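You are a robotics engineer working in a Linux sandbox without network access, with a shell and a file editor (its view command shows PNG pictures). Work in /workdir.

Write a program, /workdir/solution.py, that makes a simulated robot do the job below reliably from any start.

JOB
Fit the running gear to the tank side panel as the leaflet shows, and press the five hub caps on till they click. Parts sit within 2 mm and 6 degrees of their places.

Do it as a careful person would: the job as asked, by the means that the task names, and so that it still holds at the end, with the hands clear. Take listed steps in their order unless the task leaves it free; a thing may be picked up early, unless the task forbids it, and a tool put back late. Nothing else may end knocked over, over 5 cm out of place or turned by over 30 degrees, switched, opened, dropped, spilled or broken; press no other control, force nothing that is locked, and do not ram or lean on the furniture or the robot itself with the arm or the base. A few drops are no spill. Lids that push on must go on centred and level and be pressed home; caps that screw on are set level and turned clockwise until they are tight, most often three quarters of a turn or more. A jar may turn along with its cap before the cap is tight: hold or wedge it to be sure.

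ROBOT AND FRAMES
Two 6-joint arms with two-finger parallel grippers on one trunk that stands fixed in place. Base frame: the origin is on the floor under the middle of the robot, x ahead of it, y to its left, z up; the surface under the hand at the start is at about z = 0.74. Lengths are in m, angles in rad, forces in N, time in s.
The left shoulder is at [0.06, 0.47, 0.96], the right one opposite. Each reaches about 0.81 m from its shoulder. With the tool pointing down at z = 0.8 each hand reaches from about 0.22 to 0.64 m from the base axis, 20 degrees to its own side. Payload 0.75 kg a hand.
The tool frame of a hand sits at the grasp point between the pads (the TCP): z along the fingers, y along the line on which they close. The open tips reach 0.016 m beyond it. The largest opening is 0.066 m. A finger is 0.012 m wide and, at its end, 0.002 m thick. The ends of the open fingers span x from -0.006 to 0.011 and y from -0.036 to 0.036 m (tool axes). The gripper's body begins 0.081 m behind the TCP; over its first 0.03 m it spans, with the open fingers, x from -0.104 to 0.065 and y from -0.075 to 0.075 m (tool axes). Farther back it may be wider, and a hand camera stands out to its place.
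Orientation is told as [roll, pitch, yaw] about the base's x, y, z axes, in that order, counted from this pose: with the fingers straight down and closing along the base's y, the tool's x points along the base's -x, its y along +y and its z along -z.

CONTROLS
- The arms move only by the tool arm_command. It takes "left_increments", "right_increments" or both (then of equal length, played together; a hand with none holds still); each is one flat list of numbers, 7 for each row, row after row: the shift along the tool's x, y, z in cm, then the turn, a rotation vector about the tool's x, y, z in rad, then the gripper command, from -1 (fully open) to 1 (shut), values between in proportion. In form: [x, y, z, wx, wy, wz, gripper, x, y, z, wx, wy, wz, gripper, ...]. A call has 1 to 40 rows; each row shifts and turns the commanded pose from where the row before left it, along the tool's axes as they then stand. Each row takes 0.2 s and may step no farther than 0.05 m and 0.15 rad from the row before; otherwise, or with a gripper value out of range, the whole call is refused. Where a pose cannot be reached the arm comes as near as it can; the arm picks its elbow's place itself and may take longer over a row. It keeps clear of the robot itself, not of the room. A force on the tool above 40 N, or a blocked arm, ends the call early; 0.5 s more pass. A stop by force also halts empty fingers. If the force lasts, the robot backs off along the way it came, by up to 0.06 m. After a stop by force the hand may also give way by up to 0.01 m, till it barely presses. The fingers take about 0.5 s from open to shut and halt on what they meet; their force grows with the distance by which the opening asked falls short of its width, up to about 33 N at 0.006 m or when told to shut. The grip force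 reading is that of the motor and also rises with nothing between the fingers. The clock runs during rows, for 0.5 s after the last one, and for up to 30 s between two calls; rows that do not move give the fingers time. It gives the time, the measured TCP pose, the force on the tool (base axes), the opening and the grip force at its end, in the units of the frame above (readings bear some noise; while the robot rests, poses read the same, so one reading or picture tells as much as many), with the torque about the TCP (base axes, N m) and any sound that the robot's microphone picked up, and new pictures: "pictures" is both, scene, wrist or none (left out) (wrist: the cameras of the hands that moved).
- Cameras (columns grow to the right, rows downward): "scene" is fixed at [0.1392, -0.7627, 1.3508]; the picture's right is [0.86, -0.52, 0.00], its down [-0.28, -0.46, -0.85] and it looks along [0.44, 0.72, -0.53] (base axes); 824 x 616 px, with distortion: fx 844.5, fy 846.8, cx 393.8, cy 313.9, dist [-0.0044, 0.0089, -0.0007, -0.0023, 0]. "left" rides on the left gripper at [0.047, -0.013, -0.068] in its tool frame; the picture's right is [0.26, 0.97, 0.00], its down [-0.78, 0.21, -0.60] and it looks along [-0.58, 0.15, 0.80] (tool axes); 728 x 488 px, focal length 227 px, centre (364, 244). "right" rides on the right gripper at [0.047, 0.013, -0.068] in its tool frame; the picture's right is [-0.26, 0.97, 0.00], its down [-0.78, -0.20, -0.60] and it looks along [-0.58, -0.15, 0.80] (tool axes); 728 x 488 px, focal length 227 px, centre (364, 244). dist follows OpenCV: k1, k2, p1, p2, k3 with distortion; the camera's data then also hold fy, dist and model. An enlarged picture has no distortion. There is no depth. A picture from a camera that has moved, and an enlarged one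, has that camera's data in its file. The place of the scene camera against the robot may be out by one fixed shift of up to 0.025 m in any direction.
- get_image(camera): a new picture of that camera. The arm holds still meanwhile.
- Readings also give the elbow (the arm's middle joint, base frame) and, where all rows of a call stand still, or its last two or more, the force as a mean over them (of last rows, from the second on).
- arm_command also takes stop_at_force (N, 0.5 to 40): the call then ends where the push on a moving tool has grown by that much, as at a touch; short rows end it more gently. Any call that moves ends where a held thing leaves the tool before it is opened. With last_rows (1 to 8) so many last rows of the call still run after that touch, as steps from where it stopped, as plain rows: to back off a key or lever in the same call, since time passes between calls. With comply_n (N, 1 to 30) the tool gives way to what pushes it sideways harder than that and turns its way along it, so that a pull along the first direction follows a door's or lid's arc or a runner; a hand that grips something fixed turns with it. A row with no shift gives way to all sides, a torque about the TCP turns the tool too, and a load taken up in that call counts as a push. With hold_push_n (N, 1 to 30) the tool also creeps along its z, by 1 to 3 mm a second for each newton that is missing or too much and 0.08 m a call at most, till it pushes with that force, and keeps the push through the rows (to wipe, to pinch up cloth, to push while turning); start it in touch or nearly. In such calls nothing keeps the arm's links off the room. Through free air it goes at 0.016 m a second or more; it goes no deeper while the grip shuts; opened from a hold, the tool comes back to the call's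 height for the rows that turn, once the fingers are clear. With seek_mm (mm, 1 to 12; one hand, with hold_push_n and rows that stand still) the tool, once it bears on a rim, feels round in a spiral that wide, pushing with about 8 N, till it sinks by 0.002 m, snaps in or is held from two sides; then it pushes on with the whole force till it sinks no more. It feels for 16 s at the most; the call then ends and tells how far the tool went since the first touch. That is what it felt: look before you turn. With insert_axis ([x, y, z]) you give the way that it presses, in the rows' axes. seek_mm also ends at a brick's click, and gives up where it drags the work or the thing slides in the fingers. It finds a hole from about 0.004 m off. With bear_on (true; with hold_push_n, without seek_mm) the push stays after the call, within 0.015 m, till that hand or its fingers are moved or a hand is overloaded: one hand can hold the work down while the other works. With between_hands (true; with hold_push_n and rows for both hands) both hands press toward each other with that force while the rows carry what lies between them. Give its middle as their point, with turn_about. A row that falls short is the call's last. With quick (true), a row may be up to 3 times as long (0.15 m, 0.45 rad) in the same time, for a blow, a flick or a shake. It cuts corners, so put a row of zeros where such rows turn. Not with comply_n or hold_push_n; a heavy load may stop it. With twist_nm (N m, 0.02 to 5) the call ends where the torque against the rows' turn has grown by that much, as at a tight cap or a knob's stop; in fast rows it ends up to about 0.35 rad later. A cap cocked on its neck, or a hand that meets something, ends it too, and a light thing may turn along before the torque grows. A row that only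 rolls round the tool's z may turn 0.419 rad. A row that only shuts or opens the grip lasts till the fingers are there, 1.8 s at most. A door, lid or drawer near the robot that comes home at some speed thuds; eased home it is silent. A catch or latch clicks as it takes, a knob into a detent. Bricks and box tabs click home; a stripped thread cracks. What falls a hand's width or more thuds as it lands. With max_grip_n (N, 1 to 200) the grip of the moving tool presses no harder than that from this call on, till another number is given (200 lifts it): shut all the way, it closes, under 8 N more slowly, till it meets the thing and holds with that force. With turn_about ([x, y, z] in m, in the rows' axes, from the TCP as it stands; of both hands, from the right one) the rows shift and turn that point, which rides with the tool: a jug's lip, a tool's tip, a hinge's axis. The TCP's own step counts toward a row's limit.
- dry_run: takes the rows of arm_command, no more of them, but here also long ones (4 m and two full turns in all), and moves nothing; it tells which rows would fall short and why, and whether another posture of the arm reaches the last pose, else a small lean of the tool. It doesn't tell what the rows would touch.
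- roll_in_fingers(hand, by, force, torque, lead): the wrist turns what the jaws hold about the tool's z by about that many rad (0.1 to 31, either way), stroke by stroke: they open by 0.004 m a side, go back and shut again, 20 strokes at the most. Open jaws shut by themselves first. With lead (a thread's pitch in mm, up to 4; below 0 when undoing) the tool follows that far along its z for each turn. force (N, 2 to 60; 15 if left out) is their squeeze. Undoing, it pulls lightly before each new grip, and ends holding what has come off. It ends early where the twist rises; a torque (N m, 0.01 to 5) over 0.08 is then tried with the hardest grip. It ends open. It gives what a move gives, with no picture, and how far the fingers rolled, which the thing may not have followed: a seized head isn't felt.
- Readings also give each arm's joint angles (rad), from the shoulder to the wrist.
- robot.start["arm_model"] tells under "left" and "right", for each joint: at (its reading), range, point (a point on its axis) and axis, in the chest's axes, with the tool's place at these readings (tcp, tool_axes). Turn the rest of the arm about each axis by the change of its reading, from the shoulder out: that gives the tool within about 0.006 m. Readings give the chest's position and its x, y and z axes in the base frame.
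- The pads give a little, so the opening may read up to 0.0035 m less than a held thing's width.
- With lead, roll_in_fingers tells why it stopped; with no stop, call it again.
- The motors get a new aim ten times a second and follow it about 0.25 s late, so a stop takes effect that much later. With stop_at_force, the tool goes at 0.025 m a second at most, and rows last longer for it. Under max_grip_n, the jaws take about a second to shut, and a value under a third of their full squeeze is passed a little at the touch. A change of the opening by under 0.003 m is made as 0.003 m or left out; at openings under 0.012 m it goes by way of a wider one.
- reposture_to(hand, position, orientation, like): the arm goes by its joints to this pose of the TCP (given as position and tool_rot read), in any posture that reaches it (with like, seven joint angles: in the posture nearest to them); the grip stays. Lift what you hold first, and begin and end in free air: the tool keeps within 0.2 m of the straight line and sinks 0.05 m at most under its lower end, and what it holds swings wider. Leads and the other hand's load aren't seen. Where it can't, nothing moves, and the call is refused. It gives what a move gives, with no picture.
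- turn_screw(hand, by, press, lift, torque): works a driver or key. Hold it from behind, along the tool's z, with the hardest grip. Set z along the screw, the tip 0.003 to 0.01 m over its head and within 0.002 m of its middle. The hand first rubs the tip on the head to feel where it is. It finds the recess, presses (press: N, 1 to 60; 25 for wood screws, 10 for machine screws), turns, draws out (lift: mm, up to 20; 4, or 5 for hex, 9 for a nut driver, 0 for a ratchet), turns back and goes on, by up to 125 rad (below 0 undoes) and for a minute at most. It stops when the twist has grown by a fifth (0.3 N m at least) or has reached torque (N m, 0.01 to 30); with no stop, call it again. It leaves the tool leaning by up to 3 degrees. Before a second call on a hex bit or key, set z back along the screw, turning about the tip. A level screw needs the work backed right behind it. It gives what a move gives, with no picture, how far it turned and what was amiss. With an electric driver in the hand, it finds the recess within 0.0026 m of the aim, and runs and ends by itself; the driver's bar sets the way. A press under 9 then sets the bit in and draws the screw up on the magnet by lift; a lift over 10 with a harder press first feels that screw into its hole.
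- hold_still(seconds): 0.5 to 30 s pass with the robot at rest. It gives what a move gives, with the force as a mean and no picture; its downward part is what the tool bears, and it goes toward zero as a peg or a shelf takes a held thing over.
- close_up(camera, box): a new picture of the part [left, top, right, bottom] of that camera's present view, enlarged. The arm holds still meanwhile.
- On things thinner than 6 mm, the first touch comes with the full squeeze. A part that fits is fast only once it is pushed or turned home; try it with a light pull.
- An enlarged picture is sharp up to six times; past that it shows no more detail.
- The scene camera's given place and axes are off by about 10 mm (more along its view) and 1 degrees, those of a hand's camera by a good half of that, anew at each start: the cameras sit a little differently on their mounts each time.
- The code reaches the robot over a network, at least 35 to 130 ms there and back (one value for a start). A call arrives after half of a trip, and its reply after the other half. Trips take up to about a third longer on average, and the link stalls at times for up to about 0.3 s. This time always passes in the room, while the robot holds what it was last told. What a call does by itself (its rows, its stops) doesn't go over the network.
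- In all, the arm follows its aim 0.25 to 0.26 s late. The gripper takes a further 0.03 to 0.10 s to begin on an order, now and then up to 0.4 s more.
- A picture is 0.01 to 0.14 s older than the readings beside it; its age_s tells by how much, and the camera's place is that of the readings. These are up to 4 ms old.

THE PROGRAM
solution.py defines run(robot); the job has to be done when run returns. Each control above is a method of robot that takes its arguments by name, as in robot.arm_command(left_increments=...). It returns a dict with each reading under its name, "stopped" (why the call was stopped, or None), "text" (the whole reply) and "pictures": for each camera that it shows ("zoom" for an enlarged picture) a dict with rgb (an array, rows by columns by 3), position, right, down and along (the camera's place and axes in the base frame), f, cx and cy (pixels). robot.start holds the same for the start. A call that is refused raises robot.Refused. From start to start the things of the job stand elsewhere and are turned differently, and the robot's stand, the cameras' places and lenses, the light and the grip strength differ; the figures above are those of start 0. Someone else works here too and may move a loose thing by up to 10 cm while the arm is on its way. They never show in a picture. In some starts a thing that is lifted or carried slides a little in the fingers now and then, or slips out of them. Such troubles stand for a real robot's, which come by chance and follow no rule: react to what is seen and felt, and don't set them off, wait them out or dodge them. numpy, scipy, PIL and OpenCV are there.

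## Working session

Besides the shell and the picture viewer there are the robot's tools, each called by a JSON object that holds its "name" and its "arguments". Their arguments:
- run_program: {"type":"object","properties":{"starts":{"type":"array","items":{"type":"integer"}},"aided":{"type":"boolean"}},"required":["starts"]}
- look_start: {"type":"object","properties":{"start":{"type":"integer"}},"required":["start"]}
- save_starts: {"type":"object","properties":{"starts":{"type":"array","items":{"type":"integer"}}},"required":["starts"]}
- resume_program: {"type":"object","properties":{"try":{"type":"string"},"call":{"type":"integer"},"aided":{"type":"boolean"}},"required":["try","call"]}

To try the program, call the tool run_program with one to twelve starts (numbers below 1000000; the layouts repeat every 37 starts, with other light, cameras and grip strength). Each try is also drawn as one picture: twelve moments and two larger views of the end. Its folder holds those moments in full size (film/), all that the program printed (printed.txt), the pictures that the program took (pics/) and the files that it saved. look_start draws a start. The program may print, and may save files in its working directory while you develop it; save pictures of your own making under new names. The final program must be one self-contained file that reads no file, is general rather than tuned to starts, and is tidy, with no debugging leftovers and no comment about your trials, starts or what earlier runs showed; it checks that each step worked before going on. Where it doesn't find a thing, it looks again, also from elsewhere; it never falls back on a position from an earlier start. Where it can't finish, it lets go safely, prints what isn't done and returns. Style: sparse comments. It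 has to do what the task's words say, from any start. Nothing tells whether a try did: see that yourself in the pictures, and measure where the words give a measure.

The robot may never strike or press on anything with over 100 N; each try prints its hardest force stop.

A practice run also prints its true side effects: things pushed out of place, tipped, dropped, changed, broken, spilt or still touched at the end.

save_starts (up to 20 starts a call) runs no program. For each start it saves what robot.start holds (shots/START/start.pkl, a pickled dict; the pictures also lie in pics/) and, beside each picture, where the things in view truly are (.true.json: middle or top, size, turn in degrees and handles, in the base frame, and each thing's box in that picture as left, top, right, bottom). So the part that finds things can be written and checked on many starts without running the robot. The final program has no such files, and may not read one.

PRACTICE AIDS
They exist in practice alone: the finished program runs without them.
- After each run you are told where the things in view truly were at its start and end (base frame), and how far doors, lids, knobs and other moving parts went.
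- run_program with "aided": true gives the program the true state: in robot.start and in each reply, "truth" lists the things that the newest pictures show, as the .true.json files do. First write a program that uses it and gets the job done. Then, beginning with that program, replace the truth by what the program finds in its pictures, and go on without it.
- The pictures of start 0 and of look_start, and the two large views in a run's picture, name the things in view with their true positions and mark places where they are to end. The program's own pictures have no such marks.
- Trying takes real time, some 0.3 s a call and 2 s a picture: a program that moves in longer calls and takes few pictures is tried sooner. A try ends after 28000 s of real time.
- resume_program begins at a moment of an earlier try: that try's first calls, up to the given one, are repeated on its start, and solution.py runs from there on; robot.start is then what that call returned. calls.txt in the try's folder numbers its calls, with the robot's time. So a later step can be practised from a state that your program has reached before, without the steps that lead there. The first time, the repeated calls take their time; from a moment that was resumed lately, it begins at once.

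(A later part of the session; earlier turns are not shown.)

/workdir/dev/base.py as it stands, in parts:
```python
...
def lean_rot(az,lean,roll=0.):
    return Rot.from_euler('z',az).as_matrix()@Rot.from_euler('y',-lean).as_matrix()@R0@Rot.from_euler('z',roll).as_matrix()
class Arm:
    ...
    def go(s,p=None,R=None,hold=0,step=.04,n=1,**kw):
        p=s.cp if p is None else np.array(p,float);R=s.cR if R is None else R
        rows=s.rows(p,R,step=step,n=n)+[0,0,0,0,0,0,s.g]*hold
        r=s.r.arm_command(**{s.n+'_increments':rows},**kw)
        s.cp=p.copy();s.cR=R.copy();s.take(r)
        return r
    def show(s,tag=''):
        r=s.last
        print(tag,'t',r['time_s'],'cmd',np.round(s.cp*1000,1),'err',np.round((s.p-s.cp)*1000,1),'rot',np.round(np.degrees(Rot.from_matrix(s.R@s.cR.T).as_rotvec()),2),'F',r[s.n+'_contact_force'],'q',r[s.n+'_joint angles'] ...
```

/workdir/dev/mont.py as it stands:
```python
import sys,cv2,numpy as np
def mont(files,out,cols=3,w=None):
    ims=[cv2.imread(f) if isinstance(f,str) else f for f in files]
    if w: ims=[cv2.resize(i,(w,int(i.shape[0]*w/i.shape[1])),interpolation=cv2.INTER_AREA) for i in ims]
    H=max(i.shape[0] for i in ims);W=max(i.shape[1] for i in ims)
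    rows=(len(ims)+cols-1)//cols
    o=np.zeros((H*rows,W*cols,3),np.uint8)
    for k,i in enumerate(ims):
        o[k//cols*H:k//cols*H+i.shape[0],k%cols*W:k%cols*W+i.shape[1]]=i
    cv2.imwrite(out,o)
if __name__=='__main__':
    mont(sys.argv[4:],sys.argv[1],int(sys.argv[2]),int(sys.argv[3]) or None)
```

{"name": "run_program", "arguments": {"starts": [0], "aided": true}}

```text
start 0: the program ran to its end; ended at 72 s after 91 calls; force stops 0; side effects: none; picture: runs/005_start0/film.png
truly, at the start (base frame, m): rubber-tyred road wheel middle [0.64, -0.271, 0.758], turned -164.0 degrees; steel-rimmed road wheel middle [0.633, 0.275, 0.759], turned 97.0 degrees; steel-rimmed road wheel middle [0.583, -0.38, 0.759], turned -66.0 degrees; steel-rimmed road wheel middle [0.434, 0.28, 0.759], turned -100.0 degrees; rubber-tyred road wheel middle [0.488, 0.141, 0.759], turned -103.0 degrees; final drive cover middle [0.516, 0.238, 0.753], turned -38.0 degrees; drive wheel middle [0.321, -0.187, 0.755], turned -77.0 degrees; small idler wheel middle [0.479, -0.34, 0.758], turned 18.0 degrees; hub cap middle [0.319, -0.12, 0.748], turned 99.0 degrees; hub cap middle [0.369, 0.221, 0.754], turned -167.0 degrees; hub cap middle [0.65, -0.076, 0.748], turned 99.0 degrees; hub cap middle [0.462, 0.032, 0.754], turned 133.0 degrees; hub cap middle [0.48, -0.095, 0.754], turned -19.0 degrees; wheels project board middle [0.485, 0.0, 0.746], turned -90.0 degrees; tank side panel middle [0.557, 0.0, 0.766], turned -90.0 degrees
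truly, at the end (base frame, m): rubber-tyred road wheel middle [0.64, -0.271, 0.758], turned -164.0 degrees; steel-rimmed road wheel middle [0.633, 0.275, 0.759], turned 97.0 degrees; steel-rimmed road wheel middle [0.583, -0.38, 0.759], turned -66.0 degrees; steel-rimmed road wheel middle [0.434, 0.28, 0.759], turned -100.0 degrees; rubber-tyred road wheel middle [0.488, 0.141, 0.759], turned -103.0 degrees; final drive cover middle [0.516, 0.238, 0.753], turned -38.0 degrees; drive wheel middle [0.321, -0.187, 0.755], turned -77.0 degrees; small idler wheel middle [0.479, -0.34, 0.758], turned 18.0 degrees; hub cap middle [0.319, -0.12, 0.748], turned 99.0 degrees; hub cap middle [0.369, 0.221, 0.754], turned -167.0 degrees; hub cap middle [0.65, -0.076, 0.748], turned 99.0 degrees; hub cap middle [0.462, 0.032, 0.754], turned 133.0 degrees; hub cap middle [0.48, -0.095, 0.754], turned -19.0 degrees; wheels project board middle [0.485, 0.0, 0.746], turned -90.0 degrees; tank side panel middle [0.557, 0.0, 0.766], turned -90.0 degrees; wheels leaflet middle [0.796, 0.072, 0.873], turned -87.0 degrees
 0.45  0.1 ] F [-7.7, 7.2, 0.0] q [0.749, 0.696, 0.0, 1.349, 0.01, 0.6, -0.007] w 0.0661 
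[0, 0, 1]1 t 55.5 cmd [500.  60. 844.] err [-1.8  1.6 -5.4] rot [0.13 0.66 0.1 ] F [-5.9, 4.3, -1.6] q [0.749, 0.696, 0.0, 1.349, 0.01, 0.606, -0.007] w 0.0661 
[0, 0, 1]1 t 56.3 cmd [500.  60. 846.] err [-1.5  1.4 -6.8] rot [0.13 0.66 0.1 ] F [-4.0, 3.6, -2.6] q [0.749, 0.696, 0.0, 1.347, 0.01, 0.609, -0.007] w 0.0661 
[0, 0, 1]1 t 57.1 cmd [500.  60. 848.] err [-2.   1.7 -9. ] rot [0.25 0.79 0.1 ] F [-0.8, 0.5, -2.7] q [0.749, 0.696, 0.0, 1.346, 0.01, 0.613, -0.007] w 0.0661 
[0, 0, 1]1 t 57.8 cmd [500.  60. 850.] err [ -2.6   2.4 -11.2] rot [0.44 1.   0.1 ] F [-1.1, 1.1, -4.2] q [0.749, 0.696, 0.0, 1.346, 0.01, 0.618, -0.005] w 0.0661 
[0, 0, 1]1 t 58.6 cmd [500.  60. 852.] err [ -2.9   2.7 -13. ] rot [0.6  1.17 0.1 ] F [-2.6, 2.2, -4.5] q [0.749, 0.696, 0.0, 1.344, 0.01, 0.625, -0.005] w 0.0661 
[0, 0, 1]-1 t 59.4 cmd [500.  60. 850.] err [ -2.7   2.4 -10.6] rot [0.6  1.17 0.1 ] F [0.0, -0.2, -3.2] q [0.749, 0.696, 0.0, 1.344, 0.01, 0.625, -0.007] w 0.0661 
[0, 0, 1]-1 t 60.1 cmd [500.  60. 848.] err [-2.5  2.2 -8.3] rot [0.52 1.08 0.1 ] F [1.4, -0.1, -2.5] q [0.749, 0.695, 0.0, 1.344, 0.01, 0.623, -0.007] w 0.0661 
[0, 0, 1]-1 t 60.9 cmd [500.  60. 846.] err [-2.   1.3 -5.6] rot [0.25 0.79 0.1 ] F [-0.2, 0.5, -0.8] q [0.749, 0.695, 0.0, 1.342, 0.01, 0.618, -0.007] w 0.0661 
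[0, 0, 1]-1 t 61.6 cmd [500.  60. 844.] err [-1.5  0.8 -3.2] rot [0.13 0.66 0.1 ] F [0.7, -0.7, -0.3] q [0.749, 0.695, 0.0, 1.342, 0.01, 0.614, -0.007] w 0.0661 
[0, 0, 1]-1 t 62.4 cmd [500.  60. 842.] err [-0.5  0.1 -0.7] rot [-0.14  0.37  0.09] F [2.9, -2.2, 0.7] q [0.749, 0.695, 0.0, 1.344, 0.01, 0.607, -0.007] w 0.0661 
[0, 0, 1]-1 t 63.1 cmd [500.  60. 840.] err [ 0.  -0.3  1.6] rot [-0.3   0.2   0.09] F [-0.3, 0.9, 2.5] q [0.749, 0.695, 0.0, 1.344, 0.01, 0.604, -0.007] w 0.0661 
d t 64.7 cmd [420. 160. 920.] err [ 0.1 -2.2 -6.2] rot [ 0.06  0.49 -0.06] F [10.5, -9.1, -1.8] q [0.712, 0.476, 0.0, 1.384, 0.005, 1.288, -0.042] w 0.0661 
d t 67.7 cmd [420. 160. 920.] err [-1.  -1.  -6.5] rot [0.29 0.77 0.17] F [8.2, -7.5, -0.3] q [0.712, 0.475, 0.0, 1.388, 0.003, 1.292, -1.436] w 0.0661 
e t 70.9 cmd [420. 160. 920.] err [-0.6 -0.5 -6.1] rot [0.33 0.6  0.39] F [1.8, -2.7, -2.7] q [0.71, 0.473, 0.0, 1.389, 0.002, 1.292, -2.934] w 0.0661 
f t 71.9 cmd [500.  60. 860.] err [-59.4  72.8  45.5] rot [14.29 15.41 20.71] F [-6.7, 6.1, 0.8] q [0.721, 0.496, 0.0, 1.386, 0.012, 1.121, -3.054] w 0.0661
```

```bash
cd /workdir; head -75 runs/005_start0/printed.txt | cut -c1-170 | sed 's/ w 0.066.*//'
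```

```text
start t 0.0 cmd [ 335.   110.7 1029.3] err [0. 0. 0.] rot [0. 0. 0.] F [-0.6, 0.6, 0.2] q [0.918, 0.339, 0.0, 1.213, 0.0, 1.607, 0.913]
zero t 0.8 cmd [ 335.   110.7 1029.3] err [0. 0. 0.] rot [0. 0. 0.] F [-1.7, 1.7, -2.1] q [0.918, 0.339, 0.0, 1.213, 0.0, 1.607, 0.913]
time_s: 0.8
left_position: [0.335, 0.1107, 1.0293]
left_tool_rot: [0.014, 0.009, -0.004]
left_contact_force: [-1.7, 1.7, -2.1]
left_mean force: [-1.25, 1.48, -0.84]
left_wrist_torque: [-0.07, -0.1, -0.01]
left_width: 0.0661
left_finger_force: 0.0
left_joint angles: [0.918, 0.339, 0.0, 1.213, 0.0, 1.607, 0.913]
left_elbow: [0.155, 0.346, 1.223]
right_position: [0.3837, -0.1619, 0.9561]
right_tool_rot: [-0.012, 0.011, 0.003]
right_contact_force: [-1.4, -1.3, 0.4]
right_mean force: [-0.83, -1.02, -0.3]
right_wrist_torque: [0.14, -0.03, 0.0]
right_width: 0.0661
right_finger_force: 0.0
right_joint angles: [0.761, 0.346, 0.0, 1.449, 0.0, 1.365, 0.756]
right_elbow: [0.1743, -0.3612, 1.2218]
left joints allow a turn about the tool's z of: [3.84, -2.094]
chest position: [0.0001, -0.0001, 0.9601]
chest axes: [[1.0, 0.0, 0.0], [0.0, 1.0, 0.0], [0.0, 0.0, 1.0]]
a t 2.1 cmd [400. 160. 920.] err [-0.2 -0.2  5.8] rot [-0.51 -0.4   0.23] F [0.7, -0.7, 4.0] q [0.74, 0.398, 0.0, 1.47, 0.002, 1.262, 0.742]
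zero t 3.0 cmd [400. 160. 920.] err [-0.3 -0.4  4.5] rot [-0.63 -0.4   0.23] F [1.9, -1.1, 2.8] q [0.74, 0.4, 0.0, 1.473, 0.003, 1.258, 0.74]
zero t 3.7 cmd [400. 160. 920.] err [-0.4 -0.4  4.3] rot [-0.51 -0.4   0.23] F [1.1, -0.7, 4.4] q [0.74, 0.4, 0.0, 1.473, 0.003, 1.258, 0.74]
zero t 4.5 cmd [400. 160. 920.] err [-0.5 -0.3  4.1] rot [-0.51 -0.4   0.23] F [0.7, -0.6, 4.2] q [0.74, 0.4, 0.0, 1.475, 0.003, 1.257, 0.74]
[1, 0, 0]1 t 5.2 cmd [402. 160. 920.] err [-2.   0.7  1.3] rot [-0.29 -0.11 -0.  ] F [-7.3, 6.4, -2.0] q [0.737, 0.405, 0.0, 1.473, 0.003, 1.258, 0.737]
[1, 0, 0]1 t 6.0 cmd [404. 160. 920.] err [-2.7 -0.3  1.1] rot [-0.29 -0.11 -0.  ] F [-8.8, 7.8, -1.6] q [0.737, 0.412, 0.0, 1.464, 0.003, 1.262, 0.735]
[1, 0, 0]1 t 6.8 cmd [406. 160. 920.] err [-2.   1.   1.1] rot [-0.29 -0.11  0.11] F [-8.9, 7.7, -2.5] q [0.731, 0.415, 0.0, 1.459, 0.003, 1.264, 0.73]
[1, 0, 0]1 t 7.5 cmd [408. 160. 920.] err [-2.1  0.8  1.5] rot [-0.29 -0.11 -0.  ] F [-9.6, 7.3, -1.7] q [0.728, 0.419, 0.0, 1.45, 0.003, 1.267, 0.726]
[1, 0, 0]1 t 8.3 cmd [410. 160. 920.] err [-1.8  1.1  1.3] rot [-0.29  0.    0.  ] F [-7.7, 6.2, -1.9] q [0.724, 0.424, 0.0, 1.443, 0.003, 1.271, 0.723]
[1, 0, 0]1 t 9.0 cmd [412. 160. 920.] err [-1.7  1.4  1.2] rot [-0.17  0.    0.  ] F [-9.2, 7.5, -2.7] q [0.721, 0.429, 0.0, 1.435, 0.003, 1.274, 0.719]
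[1, 0, 0]-1 t 9.8 cmd [410. 160. 920.] err [0.4 1.4 1. ] rot [-0.17  0.    0.  ] F [-1.9, 2.2, 1.2] q [0.721, 0.431, 0.0, 1.435, 0.003, 1.274, 0.719]
[1, 0, 0]-1 t 10.6 cmd [408. 160. 920.] err [1.8 0.7 0.9] rot [-0.17  0.    0.  ] F [3.5, -2.3, 0.8] q [0.723, 0.431, 0.0, 1.435, 0.003, 1.274, 0.721]
[1, 0, 0]-1 t 11.3 cmd [406. 160. 920.] err [ 2.   0.3 -0.1] rot [-0.11  0.17  0.  ] F [7.3, -5.6, 1.7] q [0.726, 0.431, 0.0, 1.438, 0.003, 1.274, 0.724]
[1, 0, 0]-1 t 12.1 cmd [404. 160. 920.] err [ 1.8  0.3 -1.7] rot [ 0.11  0.4  -0.  ] F [8.1, -7.5, 0.7] q [0.73, 0.431, 0.0, 1.445, 0.003, 1.274, 0.728]
[1, 0, 0]-1 t 12.8 cmd [402. 160. 920.] err [ 1.8  0.2 -3.8] rot [ 0.23  0.52 -0.  ] F [8.7, -8.0, 0.9] q [0.731, 0.429, 0.0, 1.452, 0.003, 1.269, 0.73]
[1, 0, 0]-1 t 13.6 cmd [400. 160. 920.] err [ 1.2  0.2 -6. ] rot [ 0.4   0.74 -0.  ] F [10.5, -9.4, -0.1] q [0.735, 0.429, 0.0, 1.461, 0.003, 1.265, 0.733]
[0, 1, 0]1 t 14.4 cmd [400. 162. 920.] err [ 0.1 -0.9 -6.1] rot [ 0.46  0.8  -0.  ] F [11.4, -9.8, -0.7] q [0.735, 0.426, 0.0, 1.468, 0.003, 1.264, 0.733]
[0, 1, 0]1 t 15.1 cmd [400. 164. 920.] err [-0.4 -1.7 -6.6] rot [ 0.4   0.69 -0.  ] F [11.0, -9.6, -0.1] q [0.735, 0.421, 0.0, 1.477, 0.003, 1.258, 0.733]
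[0, 1, 0]1 t 15.9 cmd [400. 166. 920.] err [-0.3 -1.7 -6.1] rot [ 0.4   0.69 -0.  ] F [10.3, -9.4, -0.7] q [0.731, 0.417, 0.0, 1.482, 0.003, 1.257, 0.73]
[0, 1, 0]1 t 16.6 cmd [400. 168. 920.] err [ 0.2 -1.6 -6.6] rot [0.4  0.69 0.11] F [9.8, -10.1, -0.4] q [0.728, 0.414, 0.0, 1.489, 0.003, 1.255, 0.726]
[0, 1, 0]1 t 17.4 cmd [400. 170. 920.] err [ 0.2 -1.4 -6. ] rot [0.4  0.69 0.11] F [10.6, -9.7, 0.5] q [0.723, 0.408, 0.0, 1.494, 0.003, 1.255, 0.723]
[0, 1, 0]1 t 18.2 cmd [400. 172. 920.] err [-0.2 -1.9 -6. ] rot [ 0.4  0.8 -0. ] F [11.5, -8.7, -0.7] q [0.723, 0.405, 0.0, 1.501, 0.003, 1.251, 0.721]
[0, 1, 0]-1 t 18.9 cmd [400. 170. 920.] err [-0.3  0.1 -6. ] rot [ 0.4  0.8 -0. ] F [8.0, -7.7, -0.6] q [0.723, 0.405, 0.0, 1.501, 0.003, 1.251, 0.721]
[0, 1, 0]-1 t 19.7 cmd [400. 168. 920.] err [-0.3  2.1 -5.8] rot [ 0.4  0.8 -0. ] F [3.6, -2.2, -2.7] q [0.723, 0.405, 0.0, 1.501, 0.003, 1.251, 0.721]
[0, 1, 0]-1 t 20.5 cmd [400. 166. 920.] err [-1.3  2.7 -5.9] rot [ 0.4   0.69 -0.  ] F [-2.3, 2.4, -4.9] q [0.726, 0.405, 0.0, 1.501, 0.003, 1.251, 0.723]
[0, 1, 0]-1 t 21.2 cmd [400. 164. 920.] err [-1.4  3.  -4.4] rot [ 0.17  0.63 -0.  ] F [-4.5, 4.1, -2.9] q [0.728, 0.405, 0.0, 1.496, 0.003, 1.251, 0.726]
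[0, 1, 0]-1 t 22.0 cmd [400. 162. 920.] err [-1.3  2.3 -2.4] rot [0.   0.29 0.  ] F [-6.0, 5.6, -3.1] q [0.733, 0.405, 0.0, 1.489, 0.003, 1.253, 0.731]
[0, 1, 0]-1 t 22.8 cmd [400. 160. 920.] err [-1.2  1.9 -0.8] rot [-0.17  0.11  0.  ] F [-6.5, 7.4, -3.0] q [0.737, 0.405, 0.0, 1.484, 0.003, 1.255, 0.735]
[0, 0, 1]1 t 23.5 cmd [400. 160. 922.] err [-0.6  1.4 -0.9] rot [-0.17  0.11  0.  ] F [-7.5, 7.5, -2.4] q [0.737, 0.405, 0.0, 1.477, 0.003, 1.26, 0.735]
[0, 0, 1]1 t 24.3 cmd [400. 160. 924.] err [-1.2  1.6 -1.8] rot [0.   0.29 0.  ] F [-6.5, 6.0, -2.7] q [0.737, 0.405, 0.0, 1.473, 0.003, 1.269, 0.735]
[0, 0, 1]1 t 25.1 cmd [400. 160. 926.] err [-1.7  2.  -3.4] rot [ 0.11  0.4  -0.  ] F [-5.4, 4.7, -3.5] q [0.737, 0.405, 0.0, 1.471, 0.003, 1.274, 0.735]
[0, 0, 1]1 t 25.8 cmd [400. 160. 928.] err [-1.2  1.5 -3.7] rot [ 0.11  0.4  -0.  ] F [-5.1, 5.4, -2.4] q [0.737, 0.405, 0.0, 1.464, 0.003, 1.279, 0.735]
[0, 0, 1]1 t 26.6 cmd [400. 160. 930.] err [-1.4  1.8 -5.1] rot [ 0.17  0.63 -0.  ] F [-4.6, 3.3, -3.9] q [0.737, 0.405, 0.0, 1.461, 0.003, 1.286, 0.735]
[0, 0, 1]1 t 27.3 cmd [400. 160. 932.] err [-1.   1.3 -5. ] rot [ 0.17  0.52 -0.  ] F [-3.7, 3.3, -3.0] q [0.737, 0.405, 0.0, 1.456, 0.005, 1.292, 0.735]
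[0, 0, 1]-1 t 28.1 cmd [400. 160. 930.] err [-0.9  1.2 -2.8] rot [ 0.17  0.52 -0.  ] F [-0.3, -0.9, 0.3] q [0.737, 0.405, 0.0, 1.456, 0.005, 1.292, 0.735]
[0, 0, 1]-1 t 28.9 cmd [400. 160. 928.] err [-0.2  0.6 -0.9] rot [0.   0.29 0.  ] F [1.1, -1.7, 1.6] q [0.737, 0.405, 0.0, 1.456, 0.005, 1.286, 0.735]
[0, 0, 1]-1 t 29.6 cmd [400. 160. 926.] err [0.6 0.  1.3] rot [-0.23  0.11  0.  ] F [3.6, -3.1, 1.1] q [0.737, 0.405, 0.0, 1.456, 0.005, 1.281, 0.735]
[0, 0, 1]-1 t 30.4 cmd [400. 160. 924.] err [ 0.8 -0.3  2.5] rot [-0.29  0.    0.  ] F [4.5, -3.6, 3.0] q [0.737, 0.405, 0.0, 1.457, 0.005, 1.276, 0.735]
[0, 0, 1]-1 t 31.1 cmd [400. 160. 922.] err [ 1.2 -0.6  4.1] rot [-0.4  -0.23 -0.  ] F [2.5, -2.4, 3.3] q [0.737, 0.405, 0.0, 1.459, 0.005, 1.271, 0.735]
[0, 0, 1]-1 t 31.9 cmd [400. 160. 920.] err [ 1.  -0.6  4.7] rot [-0.52 -0.23 -0.  ] F [1.4, 0.1, 4.3] q [0.737, 0.405, 0.0, 1.463, 0.005, 1.265, 0.735]
b t 33.0 cmd [450. 120. 860.] err [-0.1 -0.6  1.7] rot [-0.23  0.11  0.11] F [-10.4, 9.1, -0.5] q [0.731, 0.696, 0.0, 1.182, 0.005, 1.264, 0.73]
c t 35.3 cmd [500.  60. 840.] err [ 0.6 -2.2  5.2] rot [-0.38 -0.11 -0.17] F [2.0, -2.8, 3.0] q [0.75, 0.693, 0.0, 1.337, 0.007, 0.606, -0.005]
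[1, 0, 0]1 t 36.2 cmd [502.  60. 840.] err [-0.6 -1.4  4.6] rot [-0.5  -0.16 -0.08] F [-2.7, 3.4, 1.9] q [0.749, 0.693, 0.0, 1.337, 0.01, 0.604, -0.009]
[1, 0, 0]1 t 36.9 cmd [504.  60. 840.] err [-2.  -0.7  3.1] rot [-0.34  0.   -0.08] F [-7.9, 6.6, 1.2] q [0.747, 0.696, 0.0, 1.337, 0.012, 0.604, -0.012]
[1, 0, 0]1 t 37.7 cmd [506.  60. 840.] err [-2.5 -0.4  1.9] rot [-0.3   0.05 -0.08] F [-9.8, 9.5, 0.7] q [0.744, 0.702, 0.0, 1.33, 0.014, 0.607, -0.016]
[1, 0, 0]1 t 38.4 cmd [508.  60. 840.] err [-2.  -0.7  2.1] rot [-0.3   0.05 -0.08] F [-10.8, 9.3, 1.0] q [0.742, 0.709, 0.0, 1.316, 0.016, 0.614, -0.021]
[1, 0, 0]1 t 39.3 cmd [510.  60. 840.] err [-2.4 -0.4  1.8] rot [-0.3   0.05 -0.08] F [-9.7, 9.5, 1.3] q [0.738, 0.714, 0.0, 1.309, 0.019, 0.618, -0.024]
[1, 0, 0]1 t 40.2 cmd [512.  60. 840.] err [-2.5 -0.3  2.1] rot [-0.3   0.2  -0.14] F [-10.8, 9.4, 0.5] q [0.737, 0.717, 0.0, 1.3, 0.021, 0.623, -0.028]
[1, 0, 0]-1 t 41.0 cmd [510.  60. 840.] err [-0.1 -0.8  1.3] rot [-0.3   0.2  -0.14] F [-1.4, 1.3, 1.5] q [0.737, 0.721, 0.0, 1.297, 0.021, 0.623, -0.028]
[1, 0, 0]-1 t 41.8 cmd [508.  60. 840.] err [ 1.5 -0.1  0.2] rot [-0.3   0.2  -0.14] F [6.2, -5.0, 0.4] q [0.737, 0.721, 0.0, 1.3, 0.021, 0.621, -0.028]
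[1, 0, 0]-1 t 42.5 cmd [506.  60. 840.] err [ 0.8  0.2 -2.6] rot [-0.1   0.56  0.04] F [7.4, -6.6, -0.9] q [0.738, 0.719, 0.0, 1.311, 0.019, 0.618, -0.023]
```

```bash
cd /workdir; ls runs/005_start0/pics/*.png; cd runs/005_start0/pics; python3 ../../../dev/mont.py /tmp/m.png 2 0 002_left.png 003_left.png 004_scene.png 005_left.png 006_left.png 008_scene.png
```

```text
runs/005_start0/pics/000_left.png
runs/005_start0/pics/000_right.png
runs/005_start0/pics/000_scene.png
runs/005_start0/pics/003_left.png
runs/005_start0/pics/050_left.png
runs/005_start0/pics/052_left.png
runs/005_start0/pics/053_scene.png
runs/005_start0/pics/098_left.png
runs/005_start0/pics/100_left.png
runs/005_start0/pics/102_left.png
runs/005_start0/pics/103_scene.png[ WARN:0@0.006] global loadsave.cpp:275 findDecoder imread_('002_left.png'): can't open/read file: check file path/integrity
[ WARN:0@0.016] global loadsave.cpp:275 findDecoder imread_('004_scene.png'): can't open/read file: check file path/integrity
[ WARN:0@0.016] global loadsave.cpp:275 findDecoder imread_('005_left.png'): can't open/read file: check file path/integrity
[ WARN:0@0.016] global loadsave.cpp:275 findDecoder imread_('006_left.png'): can't open/read file: check file path/integrity
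[ WARN:0@0.016] global loadsave.cpp:275 findDecoder imread_('008_scene.png'): can't open/read file: check file path/integrity
Traceback (most recent call last):
  File "/workdir/runs/005_start0/pics/../../../dev/mont.py", line 12, in <module>
    mont(sys.argv[4:],sys.argv[1],int(sys.argv[2]),int(sys.argv[3]) or None)
    ~~~~^^^^^^^^^^^^^^^^^^^^^^^^^^^^^^^^^^^^^^^^^^^^^^^^^^^^^^^^^^^^^^^^^^^^
  File "/workdir/runs/005_start0/pics/../../../dev/mont.py", line 5, in mont
    H=max(i.shape[0] for i in ims);W=max(i.shape[1] for i in ims)
  File "/workdir/runs/005_start0/pics/../../../dev/mont.py", line 5, in <genexpr>
    H=max(i.shape[0] for i in ims);W=max(i.shape[1] for i in ims)
          ^^^^^^^
AttributeError: 'NoneType' object has no attribute 'shape'
```

View /tmp/m.png

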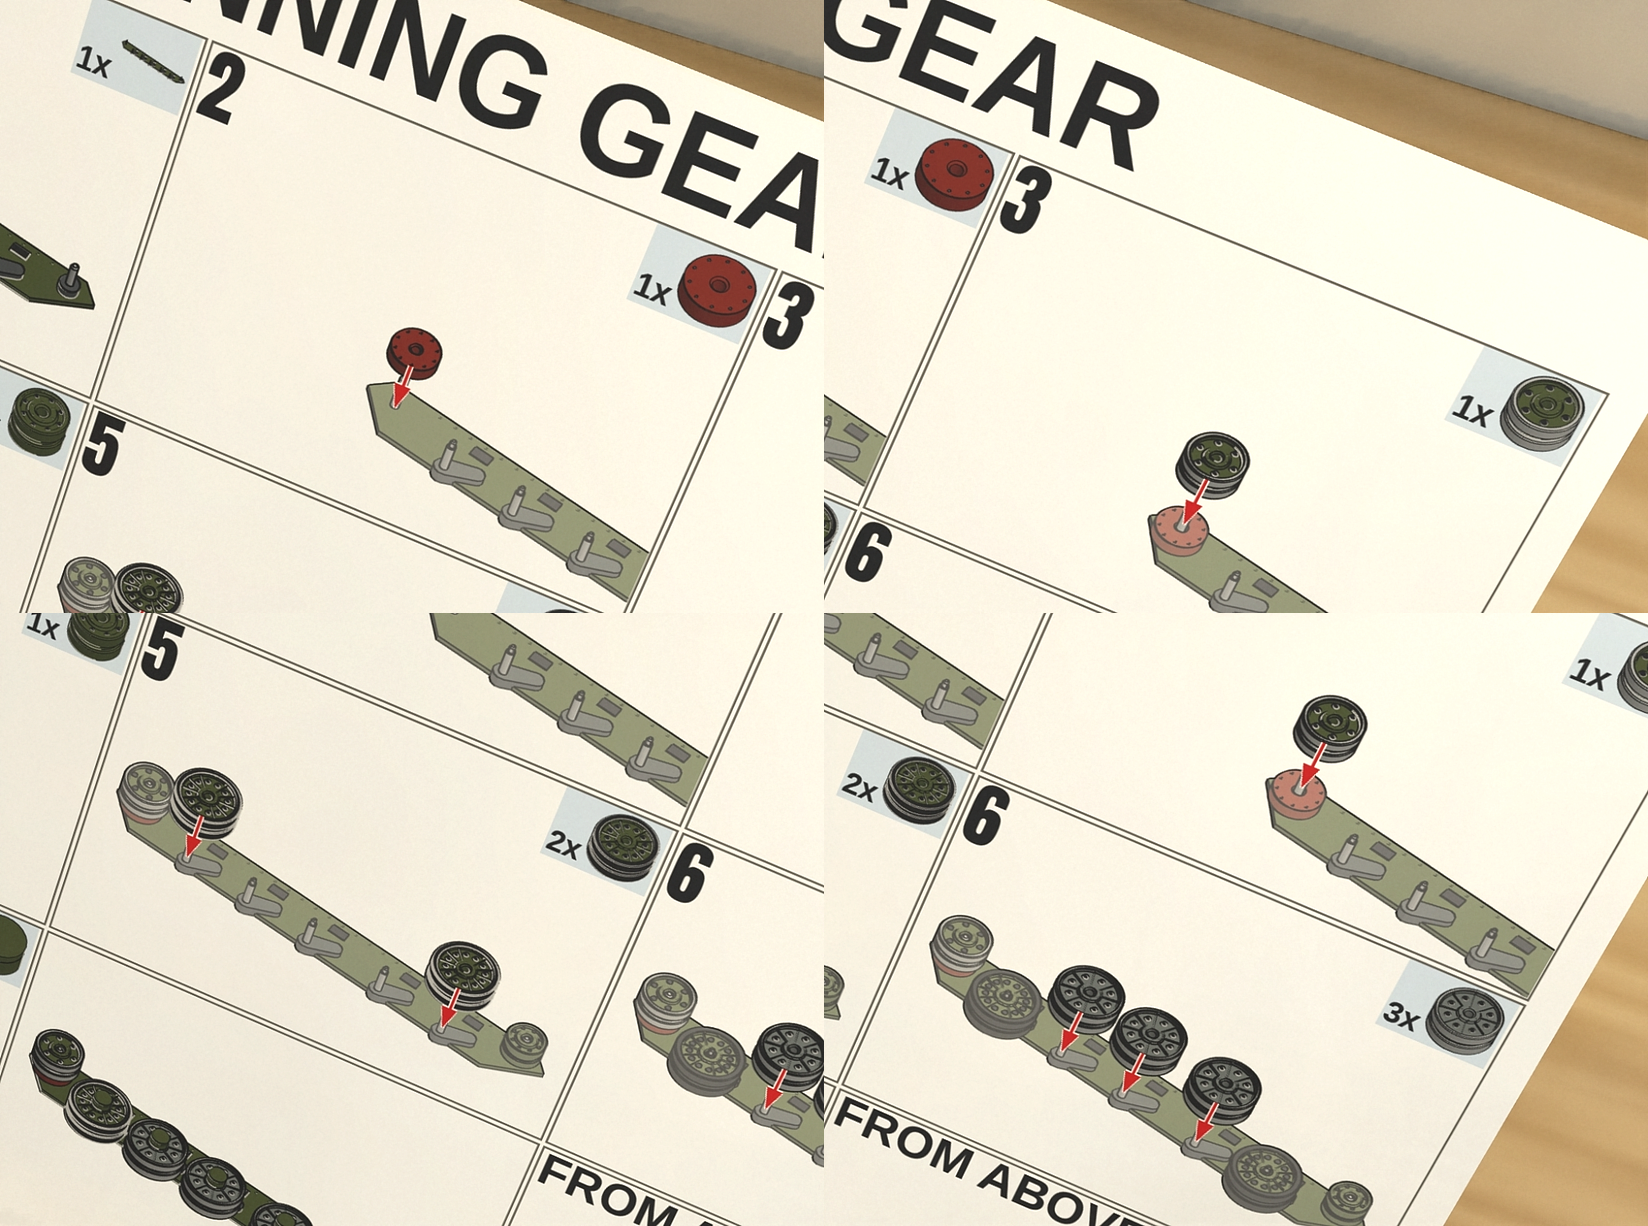

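```bash
cd /workdir/runs/005_start0/pics; python3 ../../../dev/mont.py /tmp/m.png 2 0 050_left.png 052_left.png 100_left.png 053_scene.png
```

```text
(no output)
```

View /tmp/m.png

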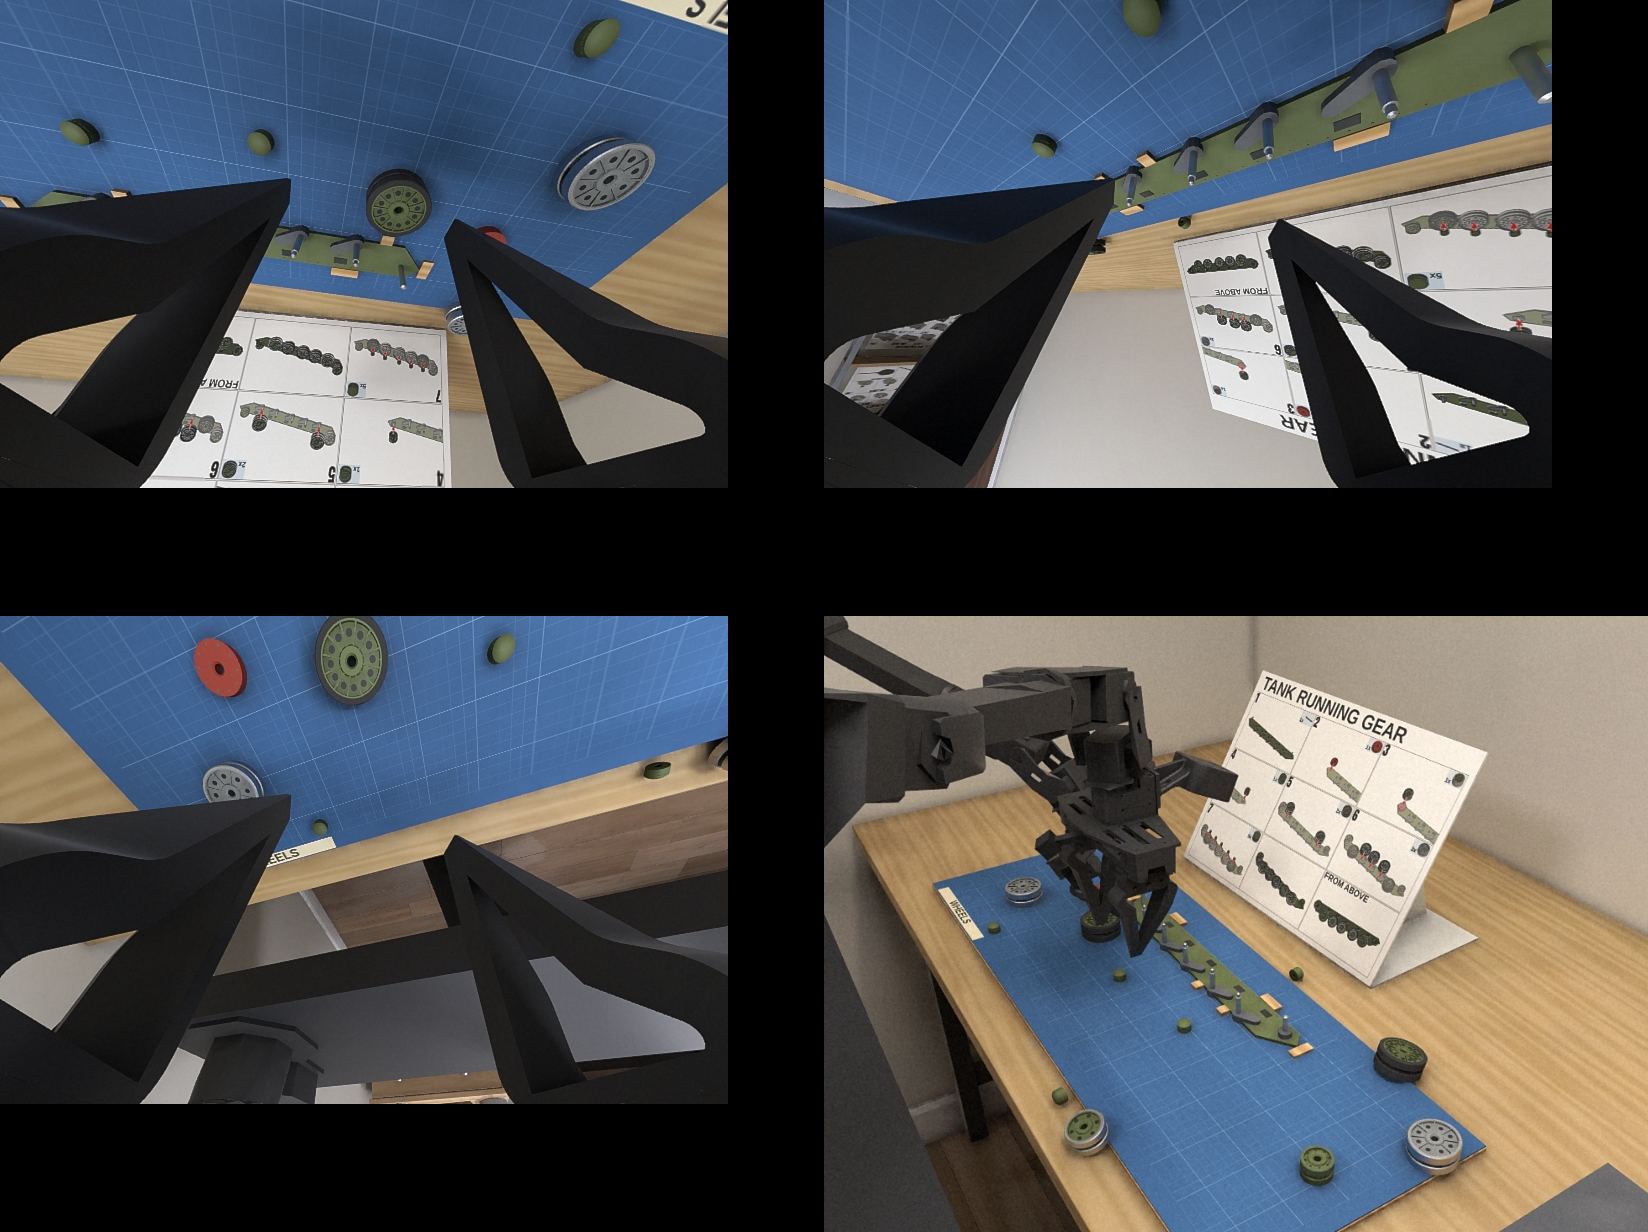

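```bash
cd /workdir; cat > dev/t1.py <<'E'
import pickle,cv2,numpy as np
log=pickle.load(open('runs/005_start0/log.pkl','rb'))
def H(p,z=.748):
    R=np.array([p['right'],p['down'],p['along']]);K=np.array([[p['f'],0,p['cx']],[0,p.get('fy',p['f']),p['cy']],[0,0,1]])
    return K@np.c_[R[:,0],R[:,1],R@(np.array([0,0,z])-p['position'])]
p=log[1][3]
s=.00025
M=np.array([[0,-s,.56],[-s,0,.32],[0,0,1]])
o=cv2.warpPerspective(p['rgb'][...,::-1],H(p)@M,(1500,1000),flags=cv2.INTER_CUBIC|cv2.WARP_INVERSE_MAP)
g=o[...,2].astype(np.float32)
d=np.clip(128+6*(g-cv2.GaussianBlur(g,(0,0),8)),0,255).astype(np.uint8)
cv2.imwrite('/tmp/m.png',d)
E
python3 dev/t1.py
```

```text
(no output)
```

View /tmp/m.png

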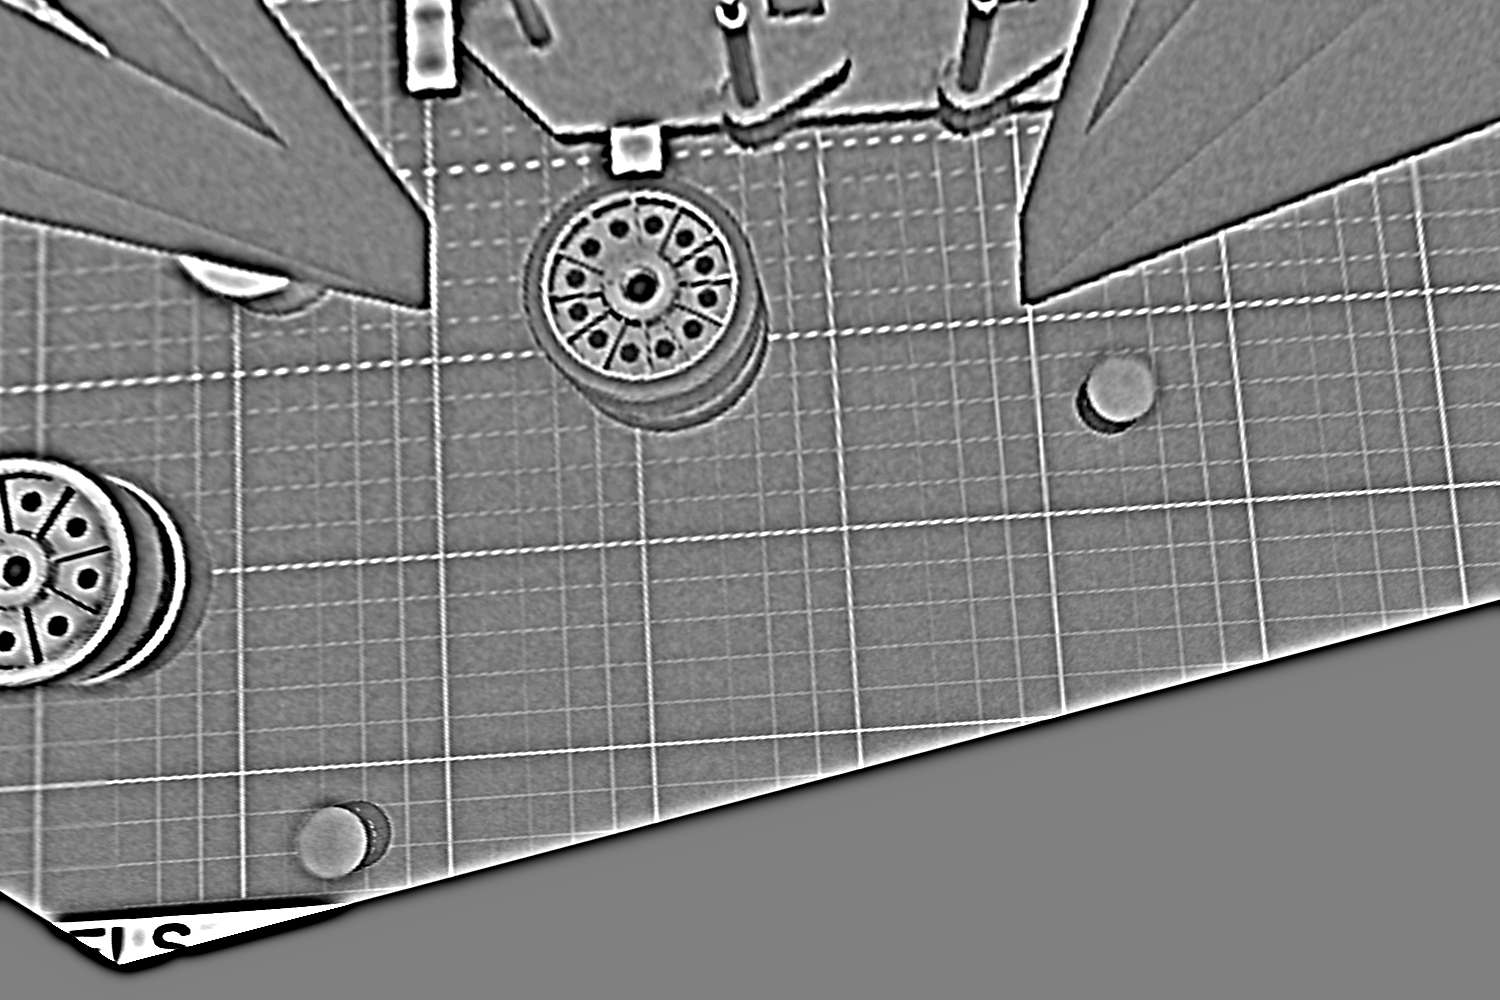

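```bash
cd /workdir; cat > dev/collect1.py <<'E'
def run(robot):
    L=Arm(robot,'left');Rr=Arm(robot,'right')
    log=[]
    def pic(a,tag,box=None,cam=None):
        cam=cam or a.n
        r=robot.close_up(camera=cam,box=box) if box else robot.get_image(camera=cam)
        log.append(dict(tag=tag,arm=a.n,cam=cam,read={k:v for k,v in a.last.items() if k not in('pictures','truth')},cmd=(a.cp,a.cR),pic=r['pictures']['zoom' if box else cam]))
    T=robot.start['truth']
    bx,by=[t for t in T if 'board' in t['name']][0]['centre'][:2]
    for a,sg,o in ((L,1,Rr),(Rr,-1,L)):
        o.go([.27,-sg*.38,1.02],lean_rot(0,0))
        def rad(x,y): return np.arctan2(y-sg*.47,x-.06)
        for x,y,z,ln,da in [(.40,.30,.95,0,0),(.45,.32,.86,0,.5),(.33,.25,.85,0,-.6),(.36,.08,.86,0,0),(.36,.08,.86,0,.9),(.36,.08,.86,.4,0),(.36,.08,.86,-.3,0),
            (bx+.07,.2,.83,.4,0),(bx+.07,.16,.83,.4,-.5),(bx+.055,.11,.82,.45,0),(bx+.055,.055,.82,.5,0),(bx+.055,.0,.82,.6,0),(bx+.055,.0,.87,.6,-.3),(bx+.055,.1,.90,.5,.5),(.5,.25,.92,0,-1.),(.5,.25,.92,0,1.),(.45,.2,.92,-.3,0),(.42,.2,1.,0,.6)]:
            y=y*sg
            a.go([x,y,z],lean_rot(rad(x,y)+da*sg,ln),hold=1);a.show();pic(a,'pose')
        a.go([.40,sg*.2,.88],lean_rot(rad(.4,sg*.2),-.35),hold=1)
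        for g in (-1,-.6,-.2,.2,.5,1):
            a.g=g;a.go(hold=4);a.show();pic(a,'finger');pic(a,'fingerz',[243,130,485,292])
        a.g=-1;a.go(hold=2)
        a.go([.36,sg*.2,.98],lean_rot(0,0))
    pickle.dump(log,open('log.pkl','wb'))
E
cat dev/base.py dev/collect1.py > solution.py
```

```text
(no output)
```

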